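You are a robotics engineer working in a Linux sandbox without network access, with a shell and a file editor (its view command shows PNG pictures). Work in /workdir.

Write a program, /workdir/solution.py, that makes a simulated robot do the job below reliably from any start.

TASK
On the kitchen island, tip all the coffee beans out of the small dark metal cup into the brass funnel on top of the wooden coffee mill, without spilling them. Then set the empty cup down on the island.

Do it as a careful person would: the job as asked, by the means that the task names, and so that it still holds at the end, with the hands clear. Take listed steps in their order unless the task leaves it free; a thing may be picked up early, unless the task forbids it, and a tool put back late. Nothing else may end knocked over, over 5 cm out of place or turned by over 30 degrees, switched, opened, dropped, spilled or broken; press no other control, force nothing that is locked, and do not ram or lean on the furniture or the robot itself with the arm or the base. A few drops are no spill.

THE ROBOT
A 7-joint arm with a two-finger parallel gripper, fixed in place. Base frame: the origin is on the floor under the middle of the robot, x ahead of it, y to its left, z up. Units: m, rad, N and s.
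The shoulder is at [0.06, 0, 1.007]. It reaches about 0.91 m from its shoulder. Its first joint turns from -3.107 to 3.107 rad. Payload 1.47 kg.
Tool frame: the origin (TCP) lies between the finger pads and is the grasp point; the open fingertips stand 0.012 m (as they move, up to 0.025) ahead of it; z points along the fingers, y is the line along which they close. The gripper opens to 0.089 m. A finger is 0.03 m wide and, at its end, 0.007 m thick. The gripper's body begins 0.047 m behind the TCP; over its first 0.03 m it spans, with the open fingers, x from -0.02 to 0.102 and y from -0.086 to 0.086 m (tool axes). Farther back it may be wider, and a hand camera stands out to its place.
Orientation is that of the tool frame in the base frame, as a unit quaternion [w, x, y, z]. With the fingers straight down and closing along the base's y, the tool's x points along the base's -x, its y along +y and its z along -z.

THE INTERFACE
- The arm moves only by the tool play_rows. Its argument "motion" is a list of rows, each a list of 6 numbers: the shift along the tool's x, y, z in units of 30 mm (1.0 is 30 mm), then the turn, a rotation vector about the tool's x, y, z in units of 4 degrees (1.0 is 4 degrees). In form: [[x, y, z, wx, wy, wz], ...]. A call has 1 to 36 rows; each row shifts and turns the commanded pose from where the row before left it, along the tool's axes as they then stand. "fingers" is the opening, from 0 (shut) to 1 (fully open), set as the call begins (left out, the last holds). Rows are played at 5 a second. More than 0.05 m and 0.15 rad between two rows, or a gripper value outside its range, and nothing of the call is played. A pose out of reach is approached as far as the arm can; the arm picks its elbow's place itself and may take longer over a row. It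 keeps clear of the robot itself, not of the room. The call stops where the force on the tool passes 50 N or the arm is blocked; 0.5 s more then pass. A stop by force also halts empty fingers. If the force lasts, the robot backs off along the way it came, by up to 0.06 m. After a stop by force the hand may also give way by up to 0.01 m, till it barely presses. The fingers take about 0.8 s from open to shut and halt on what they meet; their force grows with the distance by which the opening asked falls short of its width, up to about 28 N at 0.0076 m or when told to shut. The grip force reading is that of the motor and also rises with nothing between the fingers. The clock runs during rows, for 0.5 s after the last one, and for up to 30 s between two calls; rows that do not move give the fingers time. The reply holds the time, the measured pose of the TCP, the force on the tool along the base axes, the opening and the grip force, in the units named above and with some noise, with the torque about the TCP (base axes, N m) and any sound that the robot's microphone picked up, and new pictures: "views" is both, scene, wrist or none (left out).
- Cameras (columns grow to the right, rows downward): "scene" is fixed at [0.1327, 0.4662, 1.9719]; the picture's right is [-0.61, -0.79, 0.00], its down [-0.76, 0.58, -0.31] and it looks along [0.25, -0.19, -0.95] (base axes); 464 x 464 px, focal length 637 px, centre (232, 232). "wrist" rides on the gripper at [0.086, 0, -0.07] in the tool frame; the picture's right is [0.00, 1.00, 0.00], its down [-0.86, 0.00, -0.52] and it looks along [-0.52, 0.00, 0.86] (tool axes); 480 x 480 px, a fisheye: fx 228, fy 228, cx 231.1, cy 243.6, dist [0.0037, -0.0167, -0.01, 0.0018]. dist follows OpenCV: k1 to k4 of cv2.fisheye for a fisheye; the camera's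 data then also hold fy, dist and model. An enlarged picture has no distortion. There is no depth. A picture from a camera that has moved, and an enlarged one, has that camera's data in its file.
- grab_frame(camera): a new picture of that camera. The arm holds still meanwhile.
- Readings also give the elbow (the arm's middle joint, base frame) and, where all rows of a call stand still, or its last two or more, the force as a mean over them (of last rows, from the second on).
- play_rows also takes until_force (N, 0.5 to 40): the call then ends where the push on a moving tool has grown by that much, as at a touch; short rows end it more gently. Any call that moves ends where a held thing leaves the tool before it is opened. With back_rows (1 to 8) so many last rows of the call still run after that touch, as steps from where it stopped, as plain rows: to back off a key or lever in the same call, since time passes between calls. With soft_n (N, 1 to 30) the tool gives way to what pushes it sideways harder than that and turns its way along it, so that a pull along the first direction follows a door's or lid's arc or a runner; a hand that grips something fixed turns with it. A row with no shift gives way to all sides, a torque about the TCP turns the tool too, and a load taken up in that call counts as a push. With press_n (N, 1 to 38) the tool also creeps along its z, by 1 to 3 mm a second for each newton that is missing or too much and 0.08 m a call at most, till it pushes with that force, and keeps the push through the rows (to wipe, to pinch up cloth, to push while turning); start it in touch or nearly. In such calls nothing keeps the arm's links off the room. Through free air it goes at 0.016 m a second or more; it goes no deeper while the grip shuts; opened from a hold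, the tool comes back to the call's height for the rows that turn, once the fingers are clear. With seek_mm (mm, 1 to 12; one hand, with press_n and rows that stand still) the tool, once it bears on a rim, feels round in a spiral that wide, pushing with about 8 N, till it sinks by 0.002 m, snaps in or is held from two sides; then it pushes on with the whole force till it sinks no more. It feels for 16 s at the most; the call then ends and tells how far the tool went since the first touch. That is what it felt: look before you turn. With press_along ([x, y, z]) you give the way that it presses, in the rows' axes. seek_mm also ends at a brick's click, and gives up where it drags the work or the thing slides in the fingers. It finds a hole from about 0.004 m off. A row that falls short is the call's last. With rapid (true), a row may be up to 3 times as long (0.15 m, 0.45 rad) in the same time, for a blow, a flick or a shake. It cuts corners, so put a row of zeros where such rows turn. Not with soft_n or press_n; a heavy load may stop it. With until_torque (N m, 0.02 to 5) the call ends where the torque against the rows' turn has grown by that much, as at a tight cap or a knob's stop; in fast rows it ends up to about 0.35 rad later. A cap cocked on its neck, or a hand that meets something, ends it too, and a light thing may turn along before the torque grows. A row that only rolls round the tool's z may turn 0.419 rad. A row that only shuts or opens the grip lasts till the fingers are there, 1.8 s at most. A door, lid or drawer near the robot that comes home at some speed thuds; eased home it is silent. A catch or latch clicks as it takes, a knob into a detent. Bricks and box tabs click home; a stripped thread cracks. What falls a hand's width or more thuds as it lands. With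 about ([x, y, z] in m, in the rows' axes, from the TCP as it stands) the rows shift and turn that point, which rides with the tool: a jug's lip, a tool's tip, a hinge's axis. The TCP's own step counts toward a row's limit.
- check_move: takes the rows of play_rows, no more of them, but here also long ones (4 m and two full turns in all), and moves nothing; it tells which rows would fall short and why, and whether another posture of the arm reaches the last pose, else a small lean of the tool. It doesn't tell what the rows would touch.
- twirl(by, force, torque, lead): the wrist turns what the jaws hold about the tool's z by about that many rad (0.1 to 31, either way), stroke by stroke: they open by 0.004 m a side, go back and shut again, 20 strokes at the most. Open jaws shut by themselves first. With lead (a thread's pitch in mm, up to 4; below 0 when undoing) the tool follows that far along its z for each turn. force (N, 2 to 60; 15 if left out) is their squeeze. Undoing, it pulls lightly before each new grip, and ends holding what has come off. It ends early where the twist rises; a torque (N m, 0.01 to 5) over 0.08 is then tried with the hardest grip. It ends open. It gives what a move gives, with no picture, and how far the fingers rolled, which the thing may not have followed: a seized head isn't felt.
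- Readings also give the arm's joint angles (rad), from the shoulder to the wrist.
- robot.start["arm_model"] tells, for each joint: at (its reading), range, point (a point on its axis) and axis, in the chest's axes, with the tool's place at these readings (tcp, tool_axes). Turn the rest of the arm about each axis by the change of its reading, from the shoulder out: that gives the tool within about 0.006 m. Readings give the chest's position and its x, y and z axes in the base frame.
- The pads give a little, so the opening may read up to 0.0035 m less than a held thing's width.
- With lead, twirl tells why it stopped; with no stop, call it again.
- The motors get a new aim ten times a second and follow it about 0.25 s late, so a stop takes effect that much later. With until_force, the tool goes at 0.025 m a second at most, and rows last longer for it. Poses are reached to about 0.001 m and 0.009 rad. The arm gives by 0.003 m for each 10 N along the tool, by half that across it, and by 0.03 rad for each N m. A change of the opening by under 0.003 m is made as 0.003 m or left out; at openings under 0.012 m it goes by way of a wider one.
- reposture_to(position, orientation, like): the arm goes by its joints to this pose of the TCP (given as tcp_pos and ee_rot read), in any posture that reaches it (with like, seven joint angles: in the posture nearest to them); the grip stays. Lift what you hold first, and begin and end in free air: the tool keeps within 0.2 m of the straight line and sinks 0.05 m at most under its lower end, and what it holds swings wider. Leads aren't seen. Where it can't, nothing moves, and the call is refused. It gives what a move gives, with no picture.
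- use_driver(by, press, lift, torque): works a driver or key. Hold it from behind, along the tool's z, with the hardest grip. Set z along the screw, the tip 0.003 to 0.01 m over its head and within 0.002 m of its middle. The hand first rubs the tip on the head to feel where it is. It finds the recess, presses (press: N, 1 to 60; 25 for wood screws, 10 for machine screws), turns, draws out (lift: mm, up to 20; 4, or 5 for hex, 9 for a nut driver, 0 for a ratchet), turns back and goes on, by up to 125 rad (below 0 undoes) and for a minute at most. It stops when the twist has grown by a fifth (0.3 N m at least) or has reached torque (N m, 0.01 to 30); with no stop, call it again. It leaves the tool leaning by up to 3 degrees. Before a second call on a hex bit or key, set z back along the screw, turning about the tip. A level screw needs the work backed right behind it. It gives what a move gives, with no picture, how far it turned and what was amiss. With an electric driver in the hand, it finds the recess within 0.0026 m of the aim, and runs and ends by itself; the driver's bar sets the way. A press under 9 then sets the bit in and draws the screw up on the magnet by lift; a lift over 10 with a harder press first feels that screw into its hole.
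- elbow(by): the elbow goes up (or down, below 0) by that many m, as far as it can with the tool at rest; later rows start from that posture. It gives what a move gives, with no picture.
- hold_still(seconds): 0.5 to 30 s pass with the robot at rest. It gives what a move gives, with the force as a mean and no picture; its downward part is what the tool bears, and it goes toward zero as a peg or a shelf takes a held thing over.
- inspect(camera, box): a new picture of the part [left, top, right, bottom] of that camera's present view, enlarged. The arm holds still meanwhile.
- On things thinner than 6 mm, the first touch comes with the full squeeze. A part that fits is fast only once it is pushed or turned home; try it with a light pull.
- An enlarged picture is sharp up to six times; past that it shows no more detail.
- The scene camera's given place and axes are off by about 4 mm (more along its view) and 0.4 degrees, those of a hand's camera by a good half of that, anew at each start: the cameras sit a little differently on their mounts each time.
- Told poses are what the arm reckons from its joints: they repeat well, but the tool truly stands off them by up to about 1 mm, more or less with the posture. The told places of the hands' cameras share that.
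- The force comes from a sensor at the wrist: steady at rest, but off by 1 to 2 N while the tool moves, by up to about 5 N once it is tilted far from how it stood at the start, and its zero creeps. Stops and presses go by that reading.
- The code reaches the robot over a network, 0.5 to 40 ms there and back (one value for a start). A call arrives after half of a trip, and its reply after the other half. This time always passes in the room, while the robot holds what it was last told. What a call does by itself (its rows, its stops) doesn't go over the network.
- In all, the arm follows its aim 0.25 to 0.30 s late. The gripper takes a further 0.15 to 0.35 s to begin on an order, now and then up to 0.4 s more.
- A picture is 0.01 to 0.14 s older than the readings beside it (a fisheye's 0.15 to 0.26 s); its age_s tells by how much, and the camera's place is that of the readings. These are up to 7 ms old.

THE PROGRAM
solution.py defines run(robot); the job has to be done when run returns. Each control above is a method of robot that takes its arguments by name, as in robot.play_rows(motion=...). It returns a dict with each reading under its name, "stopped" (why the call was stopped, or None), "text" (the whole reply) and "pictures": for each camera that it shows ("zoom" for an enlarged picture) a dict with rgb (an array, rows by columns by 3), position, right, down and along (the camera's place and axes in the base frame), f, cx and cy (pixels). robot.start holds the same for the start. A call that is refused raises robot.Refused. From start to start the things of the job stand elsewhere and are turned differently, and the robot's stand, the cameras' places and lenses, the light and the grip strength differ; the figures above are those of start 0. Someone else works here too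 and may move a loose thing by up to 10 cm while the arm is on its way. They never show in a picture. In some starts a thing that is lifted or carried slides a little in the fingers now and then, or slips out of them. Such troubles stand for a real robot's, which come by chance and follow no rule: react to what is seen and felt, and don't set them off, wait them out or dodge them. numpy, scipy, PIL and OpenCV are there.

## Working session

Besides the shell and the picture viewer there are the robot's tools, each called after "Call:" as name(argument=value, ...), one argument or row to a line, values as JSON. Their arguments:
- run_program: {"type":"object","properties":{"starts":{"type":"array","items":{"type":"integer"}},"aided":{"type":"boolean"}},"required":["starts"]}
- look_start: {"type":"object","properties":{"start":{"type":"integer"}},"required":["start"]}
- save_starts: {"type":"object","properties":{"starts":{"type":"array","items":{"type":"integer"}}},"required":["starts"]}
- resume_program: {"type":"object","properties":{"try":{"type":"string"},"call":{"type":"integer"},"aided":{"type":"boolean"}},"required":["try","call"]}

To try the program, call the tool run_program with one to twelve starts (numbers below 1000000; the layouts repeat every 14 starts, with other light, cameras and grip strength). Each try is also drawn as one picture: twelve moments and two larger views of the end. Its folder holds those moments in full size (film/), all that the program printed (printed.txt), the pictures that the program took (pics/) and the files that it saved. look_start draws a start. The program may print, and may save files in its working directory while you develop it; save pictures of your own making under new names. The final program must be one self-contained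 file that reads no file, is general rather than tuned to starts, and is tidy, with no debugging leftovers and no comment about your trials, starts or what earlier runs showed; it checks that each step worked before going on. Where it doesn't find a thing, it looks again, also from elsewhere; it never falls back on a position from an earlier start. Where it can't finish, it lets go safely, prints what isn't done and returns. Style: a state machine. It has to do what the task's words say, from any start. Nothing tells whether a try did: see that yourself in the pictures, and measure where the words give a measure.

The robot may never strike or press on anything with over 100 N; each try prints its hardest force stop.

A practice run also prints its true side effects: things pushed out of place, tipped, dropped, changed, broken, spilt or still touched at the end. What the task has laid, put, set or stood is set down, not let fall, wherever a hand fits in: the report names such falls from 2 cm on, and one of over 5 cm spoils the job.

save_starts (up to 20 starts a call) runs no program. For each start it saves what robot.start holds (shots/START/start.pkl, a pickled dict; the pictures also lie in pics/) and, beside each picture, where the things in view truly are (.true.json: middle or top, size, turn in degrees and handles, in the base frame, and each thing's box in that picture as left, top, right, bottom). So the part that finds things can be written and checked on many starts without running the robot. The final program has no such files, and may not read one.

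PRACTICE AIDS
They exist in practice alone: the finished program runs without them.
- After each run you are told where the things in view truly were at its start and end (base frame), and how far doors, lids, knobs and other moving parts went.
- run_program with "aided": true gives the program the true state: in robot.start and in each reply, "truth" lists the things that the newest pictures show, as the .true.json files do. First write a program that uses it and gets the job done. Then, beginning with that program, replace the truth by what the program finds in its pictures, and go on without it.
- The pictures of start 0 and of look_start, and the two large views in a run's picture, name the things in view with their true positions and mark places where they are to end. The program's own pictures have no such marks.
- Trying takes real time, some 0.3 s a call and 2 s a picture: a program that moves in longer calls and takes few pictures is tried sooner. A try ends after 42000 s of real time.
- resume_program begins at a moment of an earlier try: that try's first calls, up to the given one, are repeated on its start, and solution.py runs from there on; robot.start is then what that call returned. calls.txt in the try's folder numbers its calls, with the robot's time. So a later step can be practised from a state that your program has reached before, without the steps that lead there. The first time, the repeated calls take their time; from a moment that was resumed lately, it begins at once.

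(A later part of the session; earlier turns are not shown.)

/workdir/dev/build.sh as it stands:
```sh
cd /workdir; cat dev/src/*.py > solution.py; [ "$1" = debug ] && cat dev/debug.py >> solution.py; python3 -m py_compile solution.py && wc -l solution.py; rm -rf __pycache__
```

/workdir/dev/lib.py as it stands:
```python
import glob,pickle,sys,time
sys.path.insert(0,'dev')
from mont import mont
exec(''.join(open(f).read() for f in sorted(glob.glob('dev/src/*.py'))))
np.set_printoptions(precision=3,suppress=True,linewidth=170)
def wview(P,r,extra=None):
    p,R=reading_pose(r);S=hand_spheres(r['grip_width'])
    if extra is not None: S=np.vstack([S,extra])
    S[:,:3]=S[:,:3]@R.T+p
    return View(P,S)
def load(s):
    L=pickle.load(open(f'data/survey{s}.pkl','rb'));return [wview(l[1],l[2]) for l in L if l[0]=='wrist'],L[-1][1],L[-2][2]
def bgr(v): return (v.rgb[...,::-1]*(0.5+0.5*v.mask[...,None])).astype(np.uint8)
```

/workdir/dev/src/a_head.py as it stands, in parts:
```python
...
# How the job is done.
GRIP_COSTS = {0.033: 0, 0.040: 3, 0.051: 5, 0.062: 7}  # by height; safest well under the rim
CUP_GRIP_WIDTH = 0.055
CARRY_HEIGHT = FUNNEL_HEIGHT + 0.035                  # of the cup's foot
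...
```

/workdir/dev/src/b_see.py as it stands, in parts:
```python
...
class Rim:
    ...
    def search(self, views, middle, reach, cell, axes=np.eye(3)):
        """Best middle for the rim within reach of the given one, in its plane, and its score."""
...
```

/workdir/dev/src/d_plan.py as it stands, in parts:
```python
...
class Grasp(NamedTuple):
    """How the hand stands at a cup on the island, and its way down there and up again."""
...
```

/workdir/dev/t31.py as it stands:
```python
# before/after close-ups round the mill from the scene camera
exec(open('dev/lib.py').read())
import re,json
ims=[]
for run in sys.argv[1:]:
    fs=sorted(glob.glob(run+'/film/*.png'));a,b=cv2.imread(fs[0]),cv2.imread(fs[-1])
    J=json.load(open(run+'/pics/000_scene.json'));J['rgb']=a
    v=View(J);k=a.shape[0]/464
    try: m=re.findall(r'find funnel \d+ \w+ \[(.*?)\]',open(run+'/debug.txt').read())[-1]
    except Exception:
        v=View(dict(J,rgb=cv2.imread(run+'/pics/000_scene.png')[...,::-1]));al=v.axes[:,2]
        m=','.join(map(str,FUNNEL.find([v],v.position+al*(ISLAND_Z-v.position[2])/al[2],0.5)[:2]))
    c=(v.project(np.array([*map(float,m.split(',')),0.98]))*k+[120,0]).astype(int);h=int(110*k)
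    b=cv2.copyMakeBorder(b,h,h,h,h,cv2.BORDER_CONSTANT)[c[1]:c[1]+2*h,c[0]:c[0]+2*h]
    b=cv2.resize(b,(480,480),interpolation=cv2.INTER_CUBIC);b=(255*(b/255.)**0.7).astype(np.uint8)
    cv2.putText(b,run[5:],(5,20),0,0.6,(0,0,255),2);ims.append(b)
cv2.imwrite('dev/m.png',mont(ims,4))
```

Call:
run_program(
  starts=[70,71,72,73,74,75,77,78,79,81,82,85],
)

```text
start 70: the program ran to its end; ended at 316 s after 133 calls; force stops 0; side effects: none; picture: runs/028_start70/film.png
truly, at the start (base frame, m): bean cup middle [0.314, 0.579, 0.93], turned -83.0 degrees; coffee mill middle [0.442, 0.328, 0.998], turned 177.0 degrees; mill crank middle [0.348, 0.333, 1.053], turned to -0.0 degrees (shut 0.0, open 360.0)
truly, at the end (base frame, m): bean cup middle [0.288, 0.465, 0.93], turned -174.0 degrees; coffee mill middle [0.442, 0.328, 0.998], turned 177.0 degrees; mill crank middle [0.348, 0.333, 1.053], turned to -0.0 degrees (shut 0.0, open 360.0); sponge middle [0.25, 0.35, 0.916]; soda maker head middle [0.422, 0.667, 1.328], slid to 0.0005 (shut 0.0, open 0.131); mill drawer middle [0.443, 0.349, 0.931], slid to 0.0 (shut 0.0, open 0.075); gas cylinder middle [0.43, 0.588, 1.047], turned -90.0 degrees; strawberry middle [0.109, 0.38, 0.919], turned 110.0 degrees; strawberry middle [0.065, 0.35, 0.919], turned 100.0 degrees
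truly, parts that move: mill crank turns from 0 (shut) to 360 (open) degrees: -0 at the start, -0 to -0 on the way, -0 at the end; soda maker head slides from 0 (shut) to 131 (open) mm: 0.5 at the start, 0.5 to 0.5 on the way, 0.5 at the end; mill drawer slides from 0 (shut) to 75 (open) mm: 0 at the start, 0 to 0 on the way, 0 at the end; kitchen scale tare button slides from 0 (shut) to 2 (open) mm: -0 at the start, -0 to -0 on the way, -0 at the end

start 71: the program ran to its end; ended at 196 s after 77 calls; force stops 0; side effects: none; picture: runs/028_start71/film.png
truly, at the start (base frame, m): bean cup middle [0.712, 0.199, 0.93], turned -139.0 degrees; coffee mill middle [0.706, -0.069, 0.998], turned 158.0 degrees; strawberry middle [0.4, 0.237, 0.919], turned 55.0 degrees; strawberry middle [0.452, 0.227, 0.919], turned 65.0 degrees
truly, at the end (base frame, m): bean cup middle [0.696, 0.112, 0.93], turned 158.0 degrees; coffee mill middle [0.706, -0.069, 0.998], turned 158.0 degrees; mill crank middle [0.619, -0.033, 1.053], turned to -0.0 degrees (shut 0.0, open 360.0); sponge middle [0.53, 0.106, 0.916]; strawberry middle [0.452, 0.227, 0.919], turned 65.0 degrees; strawberry middle [0.4, 0.237, 0.919], turned 55.0 degrees; berry punnet middle [0.435, 0.244, 0.91], turned -135.0 degrees
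truly, parts that move: mill crank turns from 0 (shut) to 360 (open) degrees: -0 at the start, -0 to -0 on the way, -0 at the end; mill drawer slides from 0 (shut) to 75 (open) mm: 0 at the start, 0 to 0 on the way, 0 at the end; soda maker head slides from 0 (shut) to 131 (open) mm: 0.5 at the start, 0.5 to 0.5 on the way, 0.5 at the end; kitchen scale tare button slides from 0 (shut) to 2 (open) mm: -0 at the start, -0 to -0 on the way, -0 at the end

start 72: the program ran to its end; ended at 358 s after 145 calls; force stops 0; side effects: none; picture: runs/028_start72/film.png
truly, at the start (base frame, m): bean cup middle [0.552, 0.206, 0.93], turned -55.0 degrees; coffee mill middle [0.573, 0.041, 0.998], turned 53.0 degrees; strawberry middle [0.329, 0.308, 0.919], turned 55.0 degrees
truly, at the end (base frame, m): bean cup middle [0.515, 0.275, 0.93], turned -16.0 degrees; coffee mill middle [0.573, 0.041, 0.998], turned 53.0 degrees; mill crank middle [0.63, 0.116, 1.053], turned to -0.0 degrees (shut 0.0, open 360.0); sponge middle [0.46, 0.177, 0.916]; mill drawer middle [0.59, 0.028, 0.931], slid to 0.0 (shut 0.0, open 0.075); soda maker head middle [0.805, 0.279, 1.328], slid to 0.0005 (shut 0.0, open 0.131); strawberry middle [0.381, 0.298, 0.919], turned 65.0 degrees; strawberry middle [0.329, 0.308, 0.919], turned 55.0 degrees; gas cylinder middle [0.755, 0.218, 1.047], turned -135.0 degrees; berry punnet middle [0.364, 0.315, 0.91], turned -135.0 degrees
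truly, parts that move: mill crank turns from 0 (shut) to 360 (open) degrees: -0 at the start, -0 to -0 on the way, -0 at the end; soda maker head slides from 0 (shut) to 131 (open) mm: 0.5 at the start, 0.5 to 0.5 on the way, 0.5 at the end; mill drawer slides from 0 (shut) to 75 (open) mm: 0 at the start, 0 to 0 on the way, 0 at the end; kitchen scale tare button slides from 0 (shut) to 2 (open) mm: -0 at the start, -0 to -0 on the way, -0 at the end

start 73: the program ran to its end; ended at 180 s after 75 calls; force stops 0; side effects: none; picture: runs/028_start73/film.png
truly, at the start (base frame, m): bean cup middle [0.217, 0.495, 0.93], turned 99.0 degrees; coffee mill middle [0.335, 0.439, 0.998], turned 1.0 degrees
truly, at the end (base frame, m): bean cup middle [0.146, 0.457, 0.93], turned 114.0 degrees; coffee mill middle [0.335, 0.439, 0.998], turned 1.0 degrees; mill crank middle [0.429, 0.44, 1.053], turned to -0.0 degrees (shut 0.0, open 360.0); soda maker head middle [0.372, 0.667, 1.328], slid to 0.0005 (shut 0.0, open 0.131); sponge middle [0.2, 0.35, 0.916]; mill drawer middle [0.335, 0.418, 0.931], slid to 0.0 (shut 0.0, open 0.075); gas cylinder middle [0.38, 0.588, 1.047], turned -90.0 degrees; strawberry middle [0.059, 0.38, 0.919], turned 110.0 degrees; rice jar middle [0.18, 0.58, 0.955], turned -90.0 degrees; strawberry middle [0.015, 0.35, 0.919], turned 100.0 degrees; berry punnet middle [0.035, 0.38, 0.91], turned -90.0 degrees; soda maker middle [0.38, 0.67, 1.137], turned -90.0 degrees; strawberry middle [0.013, 0.41, 0.919], turned 90.0 degrees
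truly, parts that move: mill crank turns from 0 (shut) to 360 (open) degrees: -0 at the start, -0 to -0 on the way, -0 at the end; soda maker head slides from 0 (shut) to 131 (open) mm: 0.5 at the start, 0.5 to 0.5 on the way, 0.5 at the end; mill drawer slides from 0 (shut) to 75 (open) mm: 0 at the start, 0 to 0 on the way, 0 at the end; kitchen scale tare button slides from 0 (shut) to 2 (open) mm: -0 at the start, -0 to -0 on the way, -0 at the end

start 74: the program ran to its end; ended at 192 s after 77 calls; force stops 0; side effects: none; picture: runs/028_start74/film.png
truly, at the start (base frame, m): bean cup middle [0.363, 0.649, 0.93], turned -98.0 degrees; coffee mill middle [0.524, 0.452, 0.998], turned -168.0 degrees
truly, at the end (base frame, m): bean cup middle [0.356, 0.559, 0.93], turned -132.0 degrees; coffee mill middle [0.524, 0.452, 0.998], turned -168.0 degrees; mill crank middle [0.432, 0.433, 1.053], turned to -0.0 degrees (shut 0.0, open 360.0); sponge middle [0.3, 0.45, 0.916]; strawberry middle [0.159, 0.48, 0.919], turned 110.0 degrees; strawberry middle [0.115, 0.45, 0.919], turned 100.0 degrees
truly, parts that move: mill crank turns from 0 (shut) to 360 (open) degrees: -0 at the start, -0 to -0 on the way, -0 at the end; mill drawer slides from 0 (shut) to 75 (open) mm: 0 at the start, 0 to 0 on the way, 0 at the end; soda maker head slides from 0 (shut) to 131 (open) mm: 0.5 at the start, 0.5 to 0.5 on the way, 0.5 at the end; kitchen scale tare button slides from 0 (shut) to 2 (open) mm: -0 at the start, -0 to -0 on the way, -0 at the end

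start 75: the program ran to its end; ended at 190 s after 75 calls; force stops 0; side effects: none; picture: runs/028_start75/film.png
truly, at the start (base frame, m): bean cup middle [0.396, 0.527, 0.93], turned 113.0 degrees; coffee mill middle [0.508, 0.382, 0.998], turned 109.0 degrees; strawberry middle [0.115, 0.4, 0.919], turned 100.0 degrees
truly, at the end (base frame, m): bean cup middle [0.396, 0.526, 0.93], turned 111.0 degrees; coffee mill middle [0.508, 0.382, 0.998], turned 109.0 degrees; mill crank middle [0.477, 0.471, 1.053], turned to -0.0 degrees (shut 0.0, open 360.0); sponge middle [0.3, 0.4, 0.916]; strawberry middle [0.159, 0.43, 0.919], turned 110.0 degrees; mill drawer middle [0.528, 0.389, 0.931], slid to 0.0 (shut 0.0, open 0.075); strawberry middle [0.115, 0.4, 0.919], turned 100.0 degrees
truly, parts that move: mill crank turns from 0 (shut) to 360 (open) degrees: -0 at the start, -0 to -0 on the way, -0 at the end; soda maker head slides from 0 (shut) to 131 (open) mm: 0.5 at the start, 0.5 to 0.5 on the way, 0.5 at the end; mill drawer slides from 0 (shut) to 75 (open) mm: 0 at the start, 0 to 0 on the way, 0 at the end

start 77: the program ran to its end; ended at 193 s after 77 calls; force stops 0; side effects: none; picture: runs/028_start77/film.png
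truly, at the start (base frame, m): bean cup middle [0.198, 0.545, 0.93], turned 111.0 degrees; coffee mill middle [0.49, 0.513, 0.998], turned 162.0 degrees
truly, at the end (base frame, m): bean cup middle [0.198, 0.546, 0.93], turned 108.0 degrees; coffee mill middle [0.49, 0.513, 0.998], turned 162.0 degrees; mill crank middle [0.4, 0.542, 1.053], turned to -0.0 degrees (shut 0.0, open 360.0); sponge middle [0.25, 0.45, 0.916]; strawberry middle [0.109, 0.48, 0.919], turned 110.0 degrees; strawberry middle [0.065, 0.45, 0.919], turned 100.0 degrees; berry punnet middle [0.085, 0.48, 0.91], turned -90.0 degrees
truly, parts that move: mill crank turns from 0 (shut) to 360 (open) degrees: -0 at the start, -0 to -0 on the way, -0 at the end; mill drawer slides from 0 (shut) to 75 (open) mm: 0 at the start, 0 to 0 on the way, 0 at the end; soda maker head slides from 0 (shut) to 131 (open) mm: 0.5 at the start, 0.5 to 0.5 on the way, 0.5 at the end; kitchen scale tare button slides from 0 (shut) to 2 (open) mm: -0 at the start, -0 to -0 on the way, -0 at the end

start 78: the program ran to its end; ended at 193 s after 77 calls; force stops 0; side effects: none; picture: runs/028_start78/film.png
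truly, at the start (base frame, m): bean cup middle [0.253, 0.558, 0.93], turned 173.0 degrees; coffee mill middle [0.549, 0.432, 0.998], turned -90.0 degrees
truly, at the end (base frame, m): bean cup middle [0.254, 0.558, 0.93], turned 173.0 degrees; coffee mill middle [0.549, 0.432, 0.998], turned -90.0 degrees; mill crank middle [0.55, 0.338, 1.053], turned to -0.0 degrees (shut 0.0, open 360.0); sponge middle [0.3, 0.45, 0.916]; strawberry middle [0.159, 0.48, 0.919], turned 110.0 degrees; strawberry middle [0.115, 0.45, 0.919], turned 100.0 degrees
truly, parts that move: mill crank turns from 0 (shut) to 360 (open) degrees: -0 at the start, -0 to -0 on the way, -0 at the end; mill drawer slides from 0 (shut) to 75 (open) mm: 0 at the start, 0 to 0 on the way, 0 at the end; soda maker head slides from 0 (shut) to 131 (open) mm: 0.5 at the start, 0.5 to 0.5 on the way, 0.5 at the end; kitchen scale tare button slides from 0 (shut) to 2 (open) mm: -0 at the start, -0 to -0 on the way, -0 at the end

start 79: the program ran to its end; ended at 192 s after 74 calls; force stops 0; side effects: none; picture: runs/028_start79/film.png
truly, at the start (base frame, m): bean cup middle [0.344, 0.344, 0.93], turned 85.0 degrees; coffee mill middle [0.489, 0.315, 0.998], turned -4.0 degrees; sponge middle [0.25, 0.35, 0.916]
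truly, at the end (base frame, m): bean cup middle [0.326, 0.46, 0.93], turned 118.0 degrees; coffee mill middle [0.489, 0.315, 0.998], turned -4.0 degrees; mill crank middle [0.583, 0.308, 1.053], turned to 0.0 degrees (shut 0.0, open 360.0); mill drawer middle [0.487, 0.294, 0.931], slid to 0.0 (shut 0.0, open 0.075); sponge middle [0.25, 0.35, 0.916]; soda maker head middle [0.422, 0.667, 1.328], slid to 0.0005 (shut 0.0, open 0.131); gas cylinder middle [0.43, 0.588, 1.047], turned -90.0 degrees
truly, parts that move: soda maker head slides from 0 (shut) to 131 (open) mm: 0.5 at the start, 0.5 to 0.5 on the way, 0.5 at the end; mill crank turns from 0 (shut) to 360 (open) degrees: 0 at the start, 0 to 0 on the way, 0 at the end; mill drawer slides from 0 (shut) to 75 (open) mm: 0 at the start, 0 to 0 on the way, 0 at the end; kitchen scale tare button slides from 0 (shut) to 2 (open) mm: -0 at the start, -0 to -0 on the way, -0 at the end

start 81: the program ran to its end; ended at 309 s after 129 calls; force stops 0; side effects: none; picture: runs/028_start81/film.png
truly, at the start (base frame, m): bean cup middle [0.367, 0.67, 0.93], turned -17.0 degrees; coffee mill middle [0.43, 0.477, 0.998], turned -7.0 degrees; strawberry middle [0.115, 0.4, 0.919], turned 100.0 degrees
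truly, at the end (base frame, m): bean cup middle [0.25, 0.503, 0.93], turned 17.0 degrees; coffee mill middle [0.43, 0.477, 0.998], turned -7.0 degrees; sponge middle [0.3, 0.4, 0.916]; mill crank middle [0.523, 0.466, 1.053], turned to -0.0 degrees (shut 0.0, open 360.0); strawberry middle [0.159, 0.43, 0.919], turned 110.0 degrees; strawberry middle [0.115, 0.4, 0.919], turned 100.0 degrees; berry punnet middle [0.135, 0.43, 0.91], turned -90.0 degrees; strawberry middle [0.113, 0.46, 0.919], turned 90.0 degrees; mill drawer middle [0.427, 0.456, 0.931], slid to 0.0 (shut 0.0, open 0.075); soda maker head middle [0.472, 0.717, 1.328], slid to 0.0005 (shut 0.0, open 0.131)
truly, parts that move: mill crank turns from 0 (shut) to 360 (open) degrees: -0 at the start, -0 to -0 on the way, -0 at the end; mill drawer slides from 0 (shut) to 75 (open) mm: 0 at the start, 0 to 0 on the way, 0 at the end; soda maker head slides from 0 (shut) to 131 (open) mm: 0.5 at the start, 0.5 to 0.5 on the way, 0.5 at the end; kitchen scale tare button slides from 0 (shut) to 2 (open) mm: -0 at the start, -0 to -0 on the way, -0 at the end; egg boiler lid turns from 0 (shut) to 100 (open) degrees: -0 at the start, -0 to -0 on the way, -0 at the end

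start 82: the program ran to its end; ended at 194 s after 77 calls; force stops 0; side effects: none; picture: runs/028_start82/film.png
truly, at the start (base frame, m): bean cup middle [0.246, 0.494, 0.93], turned -151.0 degrees; coffee mill middle [0.392, 0.448, 0.998], turned -120.0 degrees; mill crank middle [0.345, 0.366, 1.053], turned to -0.0 degrees (shut 0.0, open 360.0); strawberry middle [0.065, 0.4, 0.919], turned 100.0 degrees; strawberry middle [0.109, 0.43, 0.919], turned 110.0 degrees
truly, at the end (base frame, m): bean cup middle [0.169, 0.542, 0.93], turned -108.0 degrees; coffee mill middle [0.392, 0.448, 0.998], turned -120.0 degrees; mill crank middle [0.345, 0.366, 1.053], turned to -0.0 degrees (shut 0.0, open 360.0); sponge middle [0.25, 0.4, 0.916]; mill drawer middle [0.374, 0.459, 0.931], slid to 0.0 (shut 0.0, open 0.075); strawberry middle [0.109, 0.43, 0.919], turned 110.0 degrees; soda maker head middle [0.422, 0.717, 1.328], slid to 0.0005 (shut 0.0, open 0.131); strawberry middle [0.065, 0.4, 0.919], turned 100.0 degrees; berry punnet middle [0.085, 0.43, 0.91], turned -90.0 degrees; strawberry middle [0.063, 0.46, 0.919], turned 90.0 degrees; gas cylinder middle [0.43, 0.638, 1.047], turned -90.0 degrees
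truly, parts that move: mill crank turns from 0 (shut) to 360 (open) degrees: -0 at the start, -0 to -0 on the way, -0 at the end; mill drawer slides from 0 (shut) to 75 (open) mm: 0 at the start, 0 to 0 on the way, 0 at the end; soda maker head slides from 0 (shut) to 131 (open) mm: 0.5 at the start, 0.5 to 0.5 on the way, 0.5 at the end; kitchen scale tare button slides from 0 (shut) to 2 (open) mm: -0 at the start, -0 to -0 on the way, -0 at the end

start 85: the program ran to its end; ended at 193 s after 77 calls; force stops 0; side effects: none; picture: runs/028_start85/film.png
truly, at the start (base frame, m): bean cup middle [0.712, 0.199, 0.93], turned -139.0 degrees; coffee mill middle [0.706, -0.069, 0.998], turned 158.0 degrees; strawberry middle [0.4, 0.237, 0.919], turned 55.0 degrees; strawberry middle [0.452, 0.227, 0.919], turned 65.0 degrees
truly, at the end (base frame, m): bean cup middle [0.658, 0.133, 0.93], turned 158.0 degrees; coffee mill middle [0.706, -0.069, 0.998], turned 158.0 degrees; mill crank middle [0.619, -0.033, 1.053], turned to -0.0 degrees (shut 0.0, open 360.0); sponge middle [0.53, 0.106, 0.916]; strawberry middle [0.452, 0.227, 0.919], turned 65.0 degrees; strawberry middle [0.4, 0.237, 0.919], turned 55.0 degrees; berry punnet middle [0.435, 0.244, 0.91], turned -135.0 degrees
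truly, parts that move: mill crank turns from 0 (shut) to 360 (open) degrees: -0 at the start, -0 to -0 on the way, -0 at the end; mill drawer slides from 0 (shut) to 75 (open) mm: 0 at the start, 0 to 0 on the way, 0 at the end; soda maker head slides from 0 (shut) to 131 (open) mm: 0.5 at the start, 0.5 to 0.5 on the way, 0.5 at the end; kitchen scale tare button slides from 0 (shut) to 2 (open) mm: -0 at the start, -0 to -0 on the way, -0 at the end
```

```bash
cd /workdir && cat > dev/t35.py <<'E'
# how the cup sat at each look, with the width read
import glob,pickle,re,sys,numpy as np
for run in sys.argv[1:]:
    L=open(run+'/debug.txt').read().split('\n');H=pickle.load(open(f'{run}/log.pkl','rb'))
    hs=[h[1] for h in H];k=0;line=''
    for l in L:
        z=re.search(r'plan Grasp.*e (\d+) rim (\S+)',l)
        if z: plan=z.groups()
        if l.startswith('== grip'):
            if line: print(line)
            line='%s e%s d%s:'%(run[9:],*plan)
        if l.startswith('=='): st=l.split()[1][0]
        if 'left the tool' in l: line+=' OUT'
        z=re.search(r'held \[\s*(\S+)\s.*depth (\S+) pitch (\S+)',l)
        if z: line+=' %s%.0f(%.1f,%.0f)'%(st,1e3*float(z.group(2)),1e3*hs[k]['grip_width'],float(z.group(3)));k+=1
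        if 'beans mm2' in l: line+=' b'+l.split()[-1]
        if 'beans mm2' in l or 'held None' in l: k+=1
    print(line)
E
python3 dev/t35.py runs/028_start*; sed -n '/== lift/,/== survey/p' runs/028_start72/debug.txt | cut -c1-200 | head -40; python3 dev/t31.py runs/028_start*
```

```text
start70 e70 d0.027: g29(68.0,67) l29(54.4,70) s28(54.4,67)
start70 e49 d0.027: g28(86.3,48) l28(54.0,49) p28(54.0,50) p29(54.0,50) c30(54.0,49) b0 s29(54.0,49)
start71 e42 d0.027: g28(68.1,42) l28(53.6,42) p28(53.6,42) p28(53.6,43) c29(53.6,41) b0 s29(53.6,46)
start72 e49 d0.027: g28(86.0,49) l31(52.8,49) p41(51.6,51) p44(51.2,56) s45(51.2,57)
start72 e49 d0.027: g28(86.3,48) l28(54.8,49) p29(54.0,50) p29(54.0,49) c29(54.0,50) b0 s29(54.0,47)
start73 e49 d0.027: g28(67.9,48) l28(54.7,48) p29(54.7,49) p28(54.7,48) c29(54.7,49) b0 s28(54.7,46)
start74 e42 d0.009: g9(68.0,42) l9(55.2,43) p9(55.2,42) p9(55.2,42) c10(55.2,41) b0 s10(55.2,41)
start75 e42 d0.027: g27(86.1,42) l28(54.3,42) p28(54.3,42) p27(54.3,42) c28(54.3,42) b0 s28(54.3,43)
start77 e42 d0.027: g26(67.9,42) l27(54.5,42) p27(54.5,42) p26(54.5,43) c26(54.5,41) b0 s27(54.5,40)
start78 e42 d0.027: g27(85.9,42) l28(53.2,42) p27(53.2,42) p27(53.2,42) c28(53.2,44) b0 s28(53.2,41)
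start79 e49 d0.027: g29(86.1,50) l29(54.1,49) p29(54.1,49) p29(54.1,49) c29(54.1,48) b0 s29(54.1,49)
start81 e70 d-0.002: g-2(86.0,70) l-3(54.3,68) s-3(54.3,68)
start81 e42 d0.027: g28(86.5,43) l28(53.2,42) p28(53.2,42) p28(53.2,42) c28(53.2,41) b0 s28(53.2,42)
start82 e49 d0.027: g29(68.0,49) l37(51.9,49) p37(51.9,49) p37(51.9,50) c38(51.9,52) b0 s42(51.7,50)
start85 e42 d0.009: g9(86.0,41) l9(54.8,41) p9(54.8,43) p9(54.8,42) c10(54.8,41) b0 s9(54.8,41)
== lift t 98.4 q [ 0.087  0.003  0.349  2.334 -1.155  0.386  1.562]
   find funnel 1 scene [0.5745, 0.0405] score 0.87
   held [0.1 0.  4.2] depth 0.0312 pitch 49.3
== aim t 105.6 q [ 0.208 -0.239  0.288  1.983 -0.449  0.843  0.84 ]
   plan Pour rank 0 cost 4.03 foot [0.573 0.04  0.9  ] e 49 rim 0.031 az -48 (np.float64(0.5585053606381855), 0.0) gap 0.011 strain 0.76
== pour t 109.5 q [-0.01  -0.335  0.236  2.059 -0.583  1.056  1.197]
   find funnel 1 fish [0.5736, 0.043] score 0.90
   held [ 0.6  0.  14.4] depth 0.0414 pitch 51.2
== aim t 122.2 q [-0.017 -0.333  0.239  2.058 -0.583  1.056  1.185]
   plan Pour rank 0 cost 8.39 foot [0.574 0.043 0.9  ] e 51 rim 0.041 az -60 (np.float64(0.7853981633974483), 0.0) gap 0.003 strain 0.66
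== pour t 124.0 q [-0.038 -0.234  0.328  1.948 -0.599  1.243  1.403]
   find funnel 1 fish [0.5736, 0.043] score 0.88
   held [ 1.1  0.  17.7] depth 0.0445 pitch 55.6
== aim t 136.7 q [-0.038 -0.243  0.325  1.958 -0.595  1.232  1.395]
== set_down t 136.7 q [-0.038 -0.243  0.325  1.958 -0.595  1.232  1.395]
   plan Grasp rank 0 cost 3.72 foot [0.512 0.274 0.9  ] e 56 rim 0.045 az +10 (0.086, array([-0., -0., -0.])) gap 0.019 strain 0.02
   find funnel 1 scene [0.5745, 0.0385] score 0.88
   held [ 1.5  0.  18.2] depth 0.0450 pitch 56.9
   follow dq 0.13 pred [ 0.665  0.024 -0.074  2.439  0.601  0.126 -0.704] got [ 0.644 -0.028 -0.079  2.431  0.471  0.185 -0.592] stopped in row 4: the force on the tool changed by as much as was asked
   find rim 1 fish [0.5139, 0.2766] score 0.95
== survey t 172.5 q [ 0.536 -0.257 -0.03   1.991  0.148  0.846 -0.279]
== lift t 264.0 q [ 0.511 -0.012  0.058  2.527  0.119 -0.094 -0.105]
   find funnel 1 scene [0.576, 0.0391] score 0.89
   held [1.4 0.  1.3] depth 0.0283 pitch 49.0
== aim t 271.2 q [ 0.456 -0.316  0.079  2.114  0.054  0.623 -0.042]
   plan Pour rank 0 cost 4.04 foot [0.572 0.039 0.9  ] e 49 rim 0.028 az -48 (np.float64(0.5585053606381855), 0.006) gap 0.015 strain 0.72
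== pour t 278.2 q [-0.143 -0.34   0.342  2.03  -0.538  1.066  1.145]
   find funnel 1 fish [0.5737, 0.0433] score 0.90
   held [0.8 0.  2. ] depth 0.0290 pitch 49.8
   find funnel 1 fish [0.5707, 0.0433] score 0.74
   held [0.9 0.  1.6] depth 0.0286 pitch 49.3
== check_empty t 321.0 q [-0.143 -0.354  0.346  2.046 -0.525  1.054  1.15 ]
   held [0.5 0.  2.1] depth 0.0291 pitch 50.1
   beans mm2 0
== set_down t 322.8 q [-0.141 -0.353  0.346  2.046 -0.525  1.054  1.148]
   plan Grasp rank 0 cost 1.79 foot [0.514 0.276 0.9  ] e 50 rim 0.029 az +0 (0.086, array([-0., -0., -0.])) gap 0.021 strain 0.00
   find funnel 1 scene [0.576, 0.0381] score 0.72
   held [0.5 0.  2. ] depth 0.0290 pitch 46.7
   follow dq 0.13 pred [ 0.53   0.059  0.018  2.559  0.009 -0.232 -0.008] got [ 0.564  0.003  0.01   2.548  0.14  -0.171 -0.117] stopped in row 4: the force on the tool changed by as much as was asked
   follow dq 0.22 pred [ 0.521 -0.163  0.028  2.481  0.023  0.067 -0.018] got [ 0.719 -0.164 -0.19   2.477 -0.145  0.073  0.113] None [-0.5, -0.1, 0.5] [0.5151, 0.2772, 1.0013]
```

View /workdir/dev/m.png

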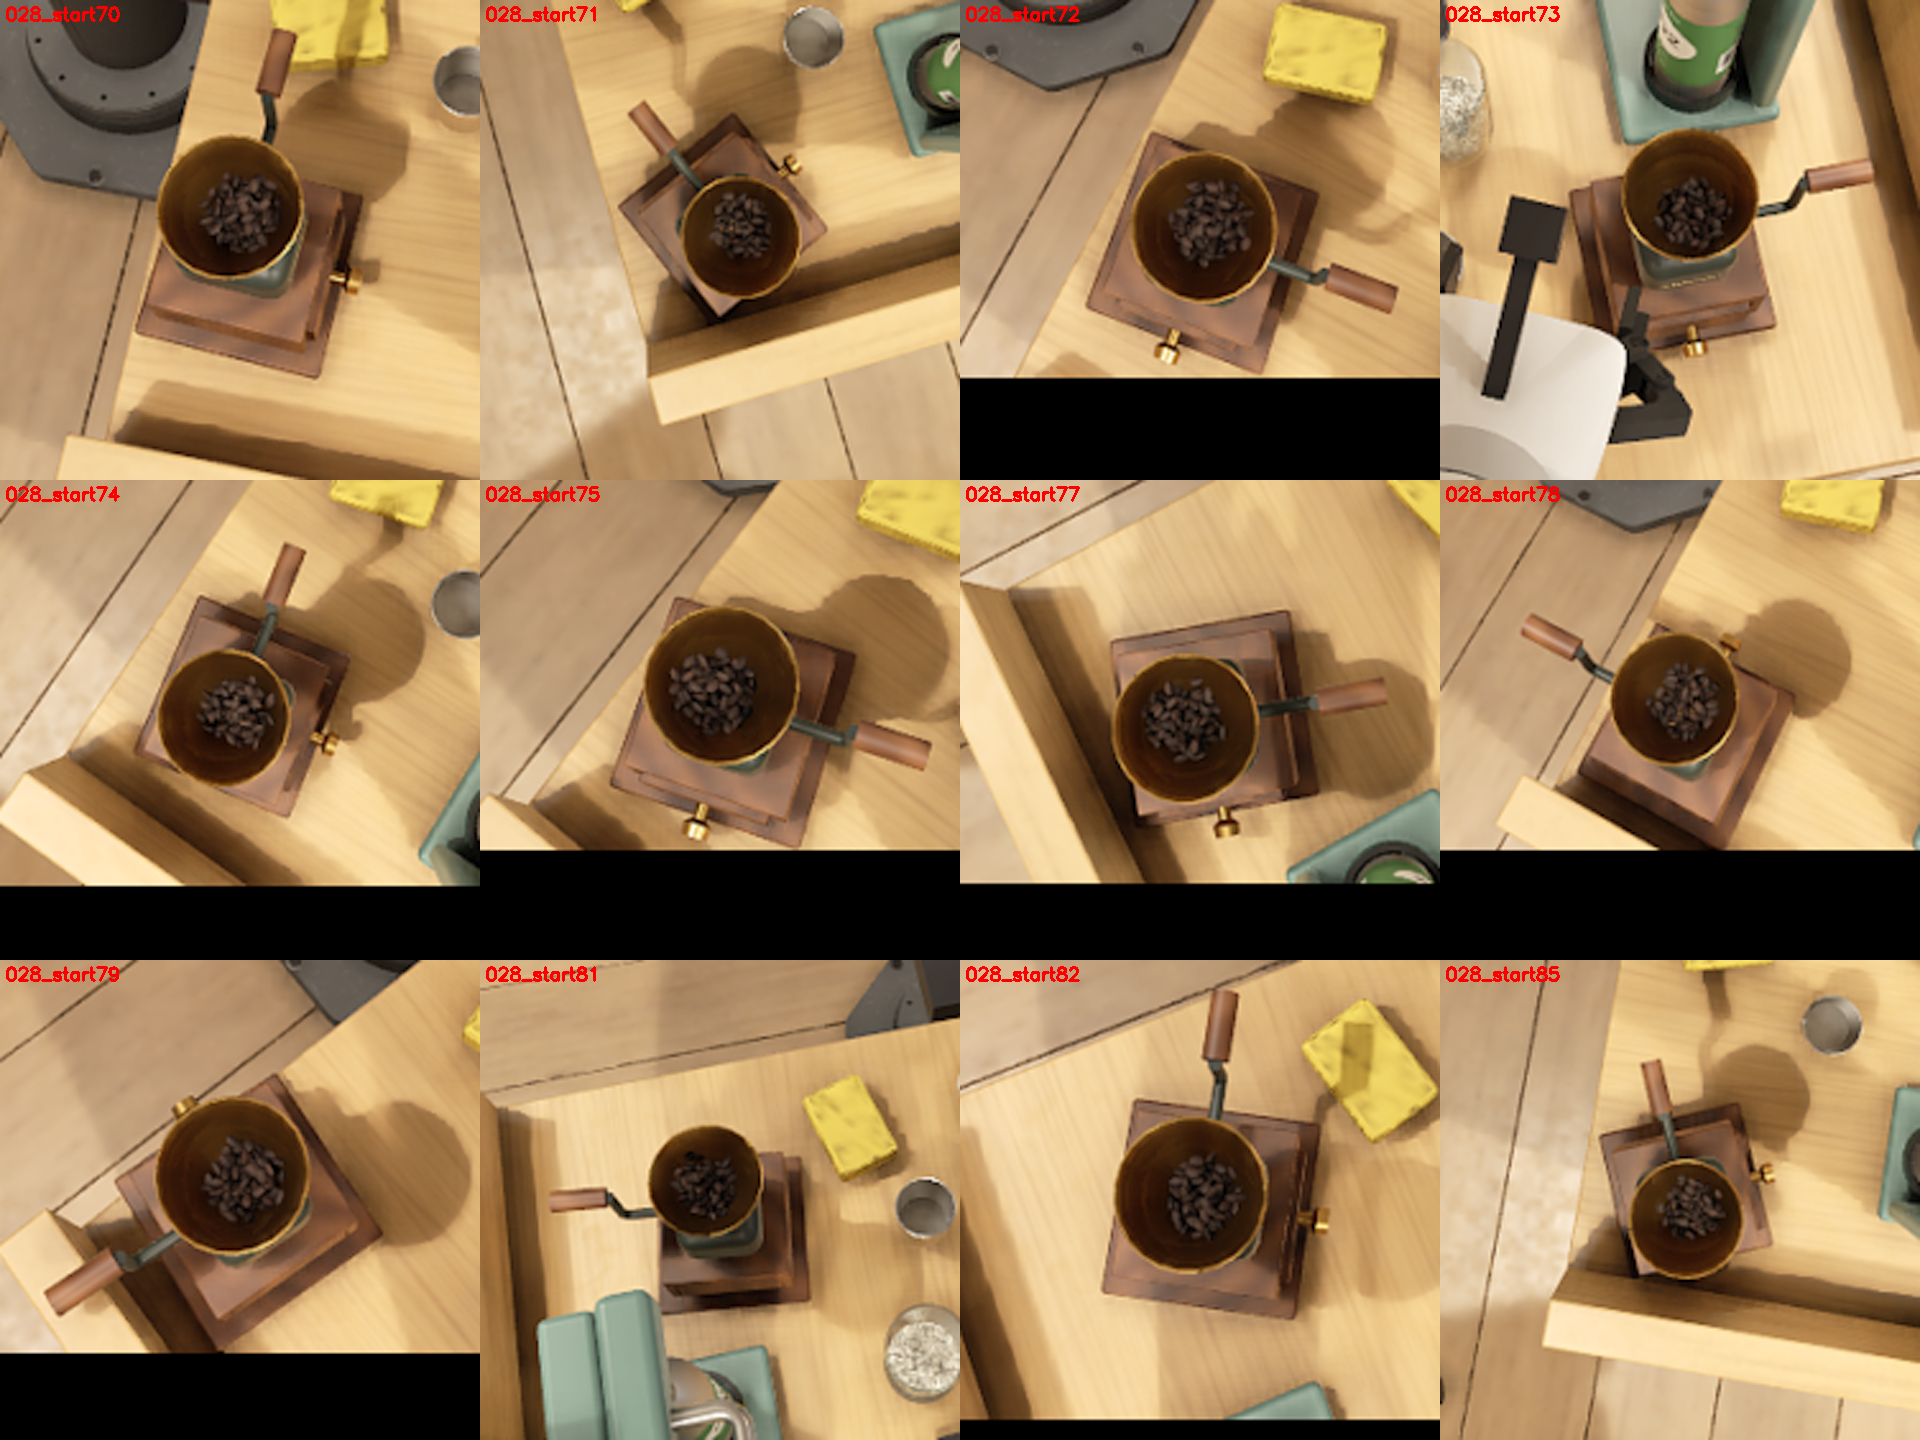

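```bash
cd /workdir && python3 - <<'E'
p='dev/src/a_head.py';s=open(p).read()
s=s.replace("""GRIP_COSTS = {0.033: 0, 0.040: 3, 0.051: 5, 0.062: 7}  # by height; safest well under the rim
""","""GRIP_COSTS = {0.033: 0, 0.04: 4, 0.051: 8, 0.062: 9}  # by height: safest well under the rim
""")
open(p,'w').write(s)
E
sh dev/build.sh debug; cp -r dev/src dev/src_v4
```

```text
1350 solution.py
```

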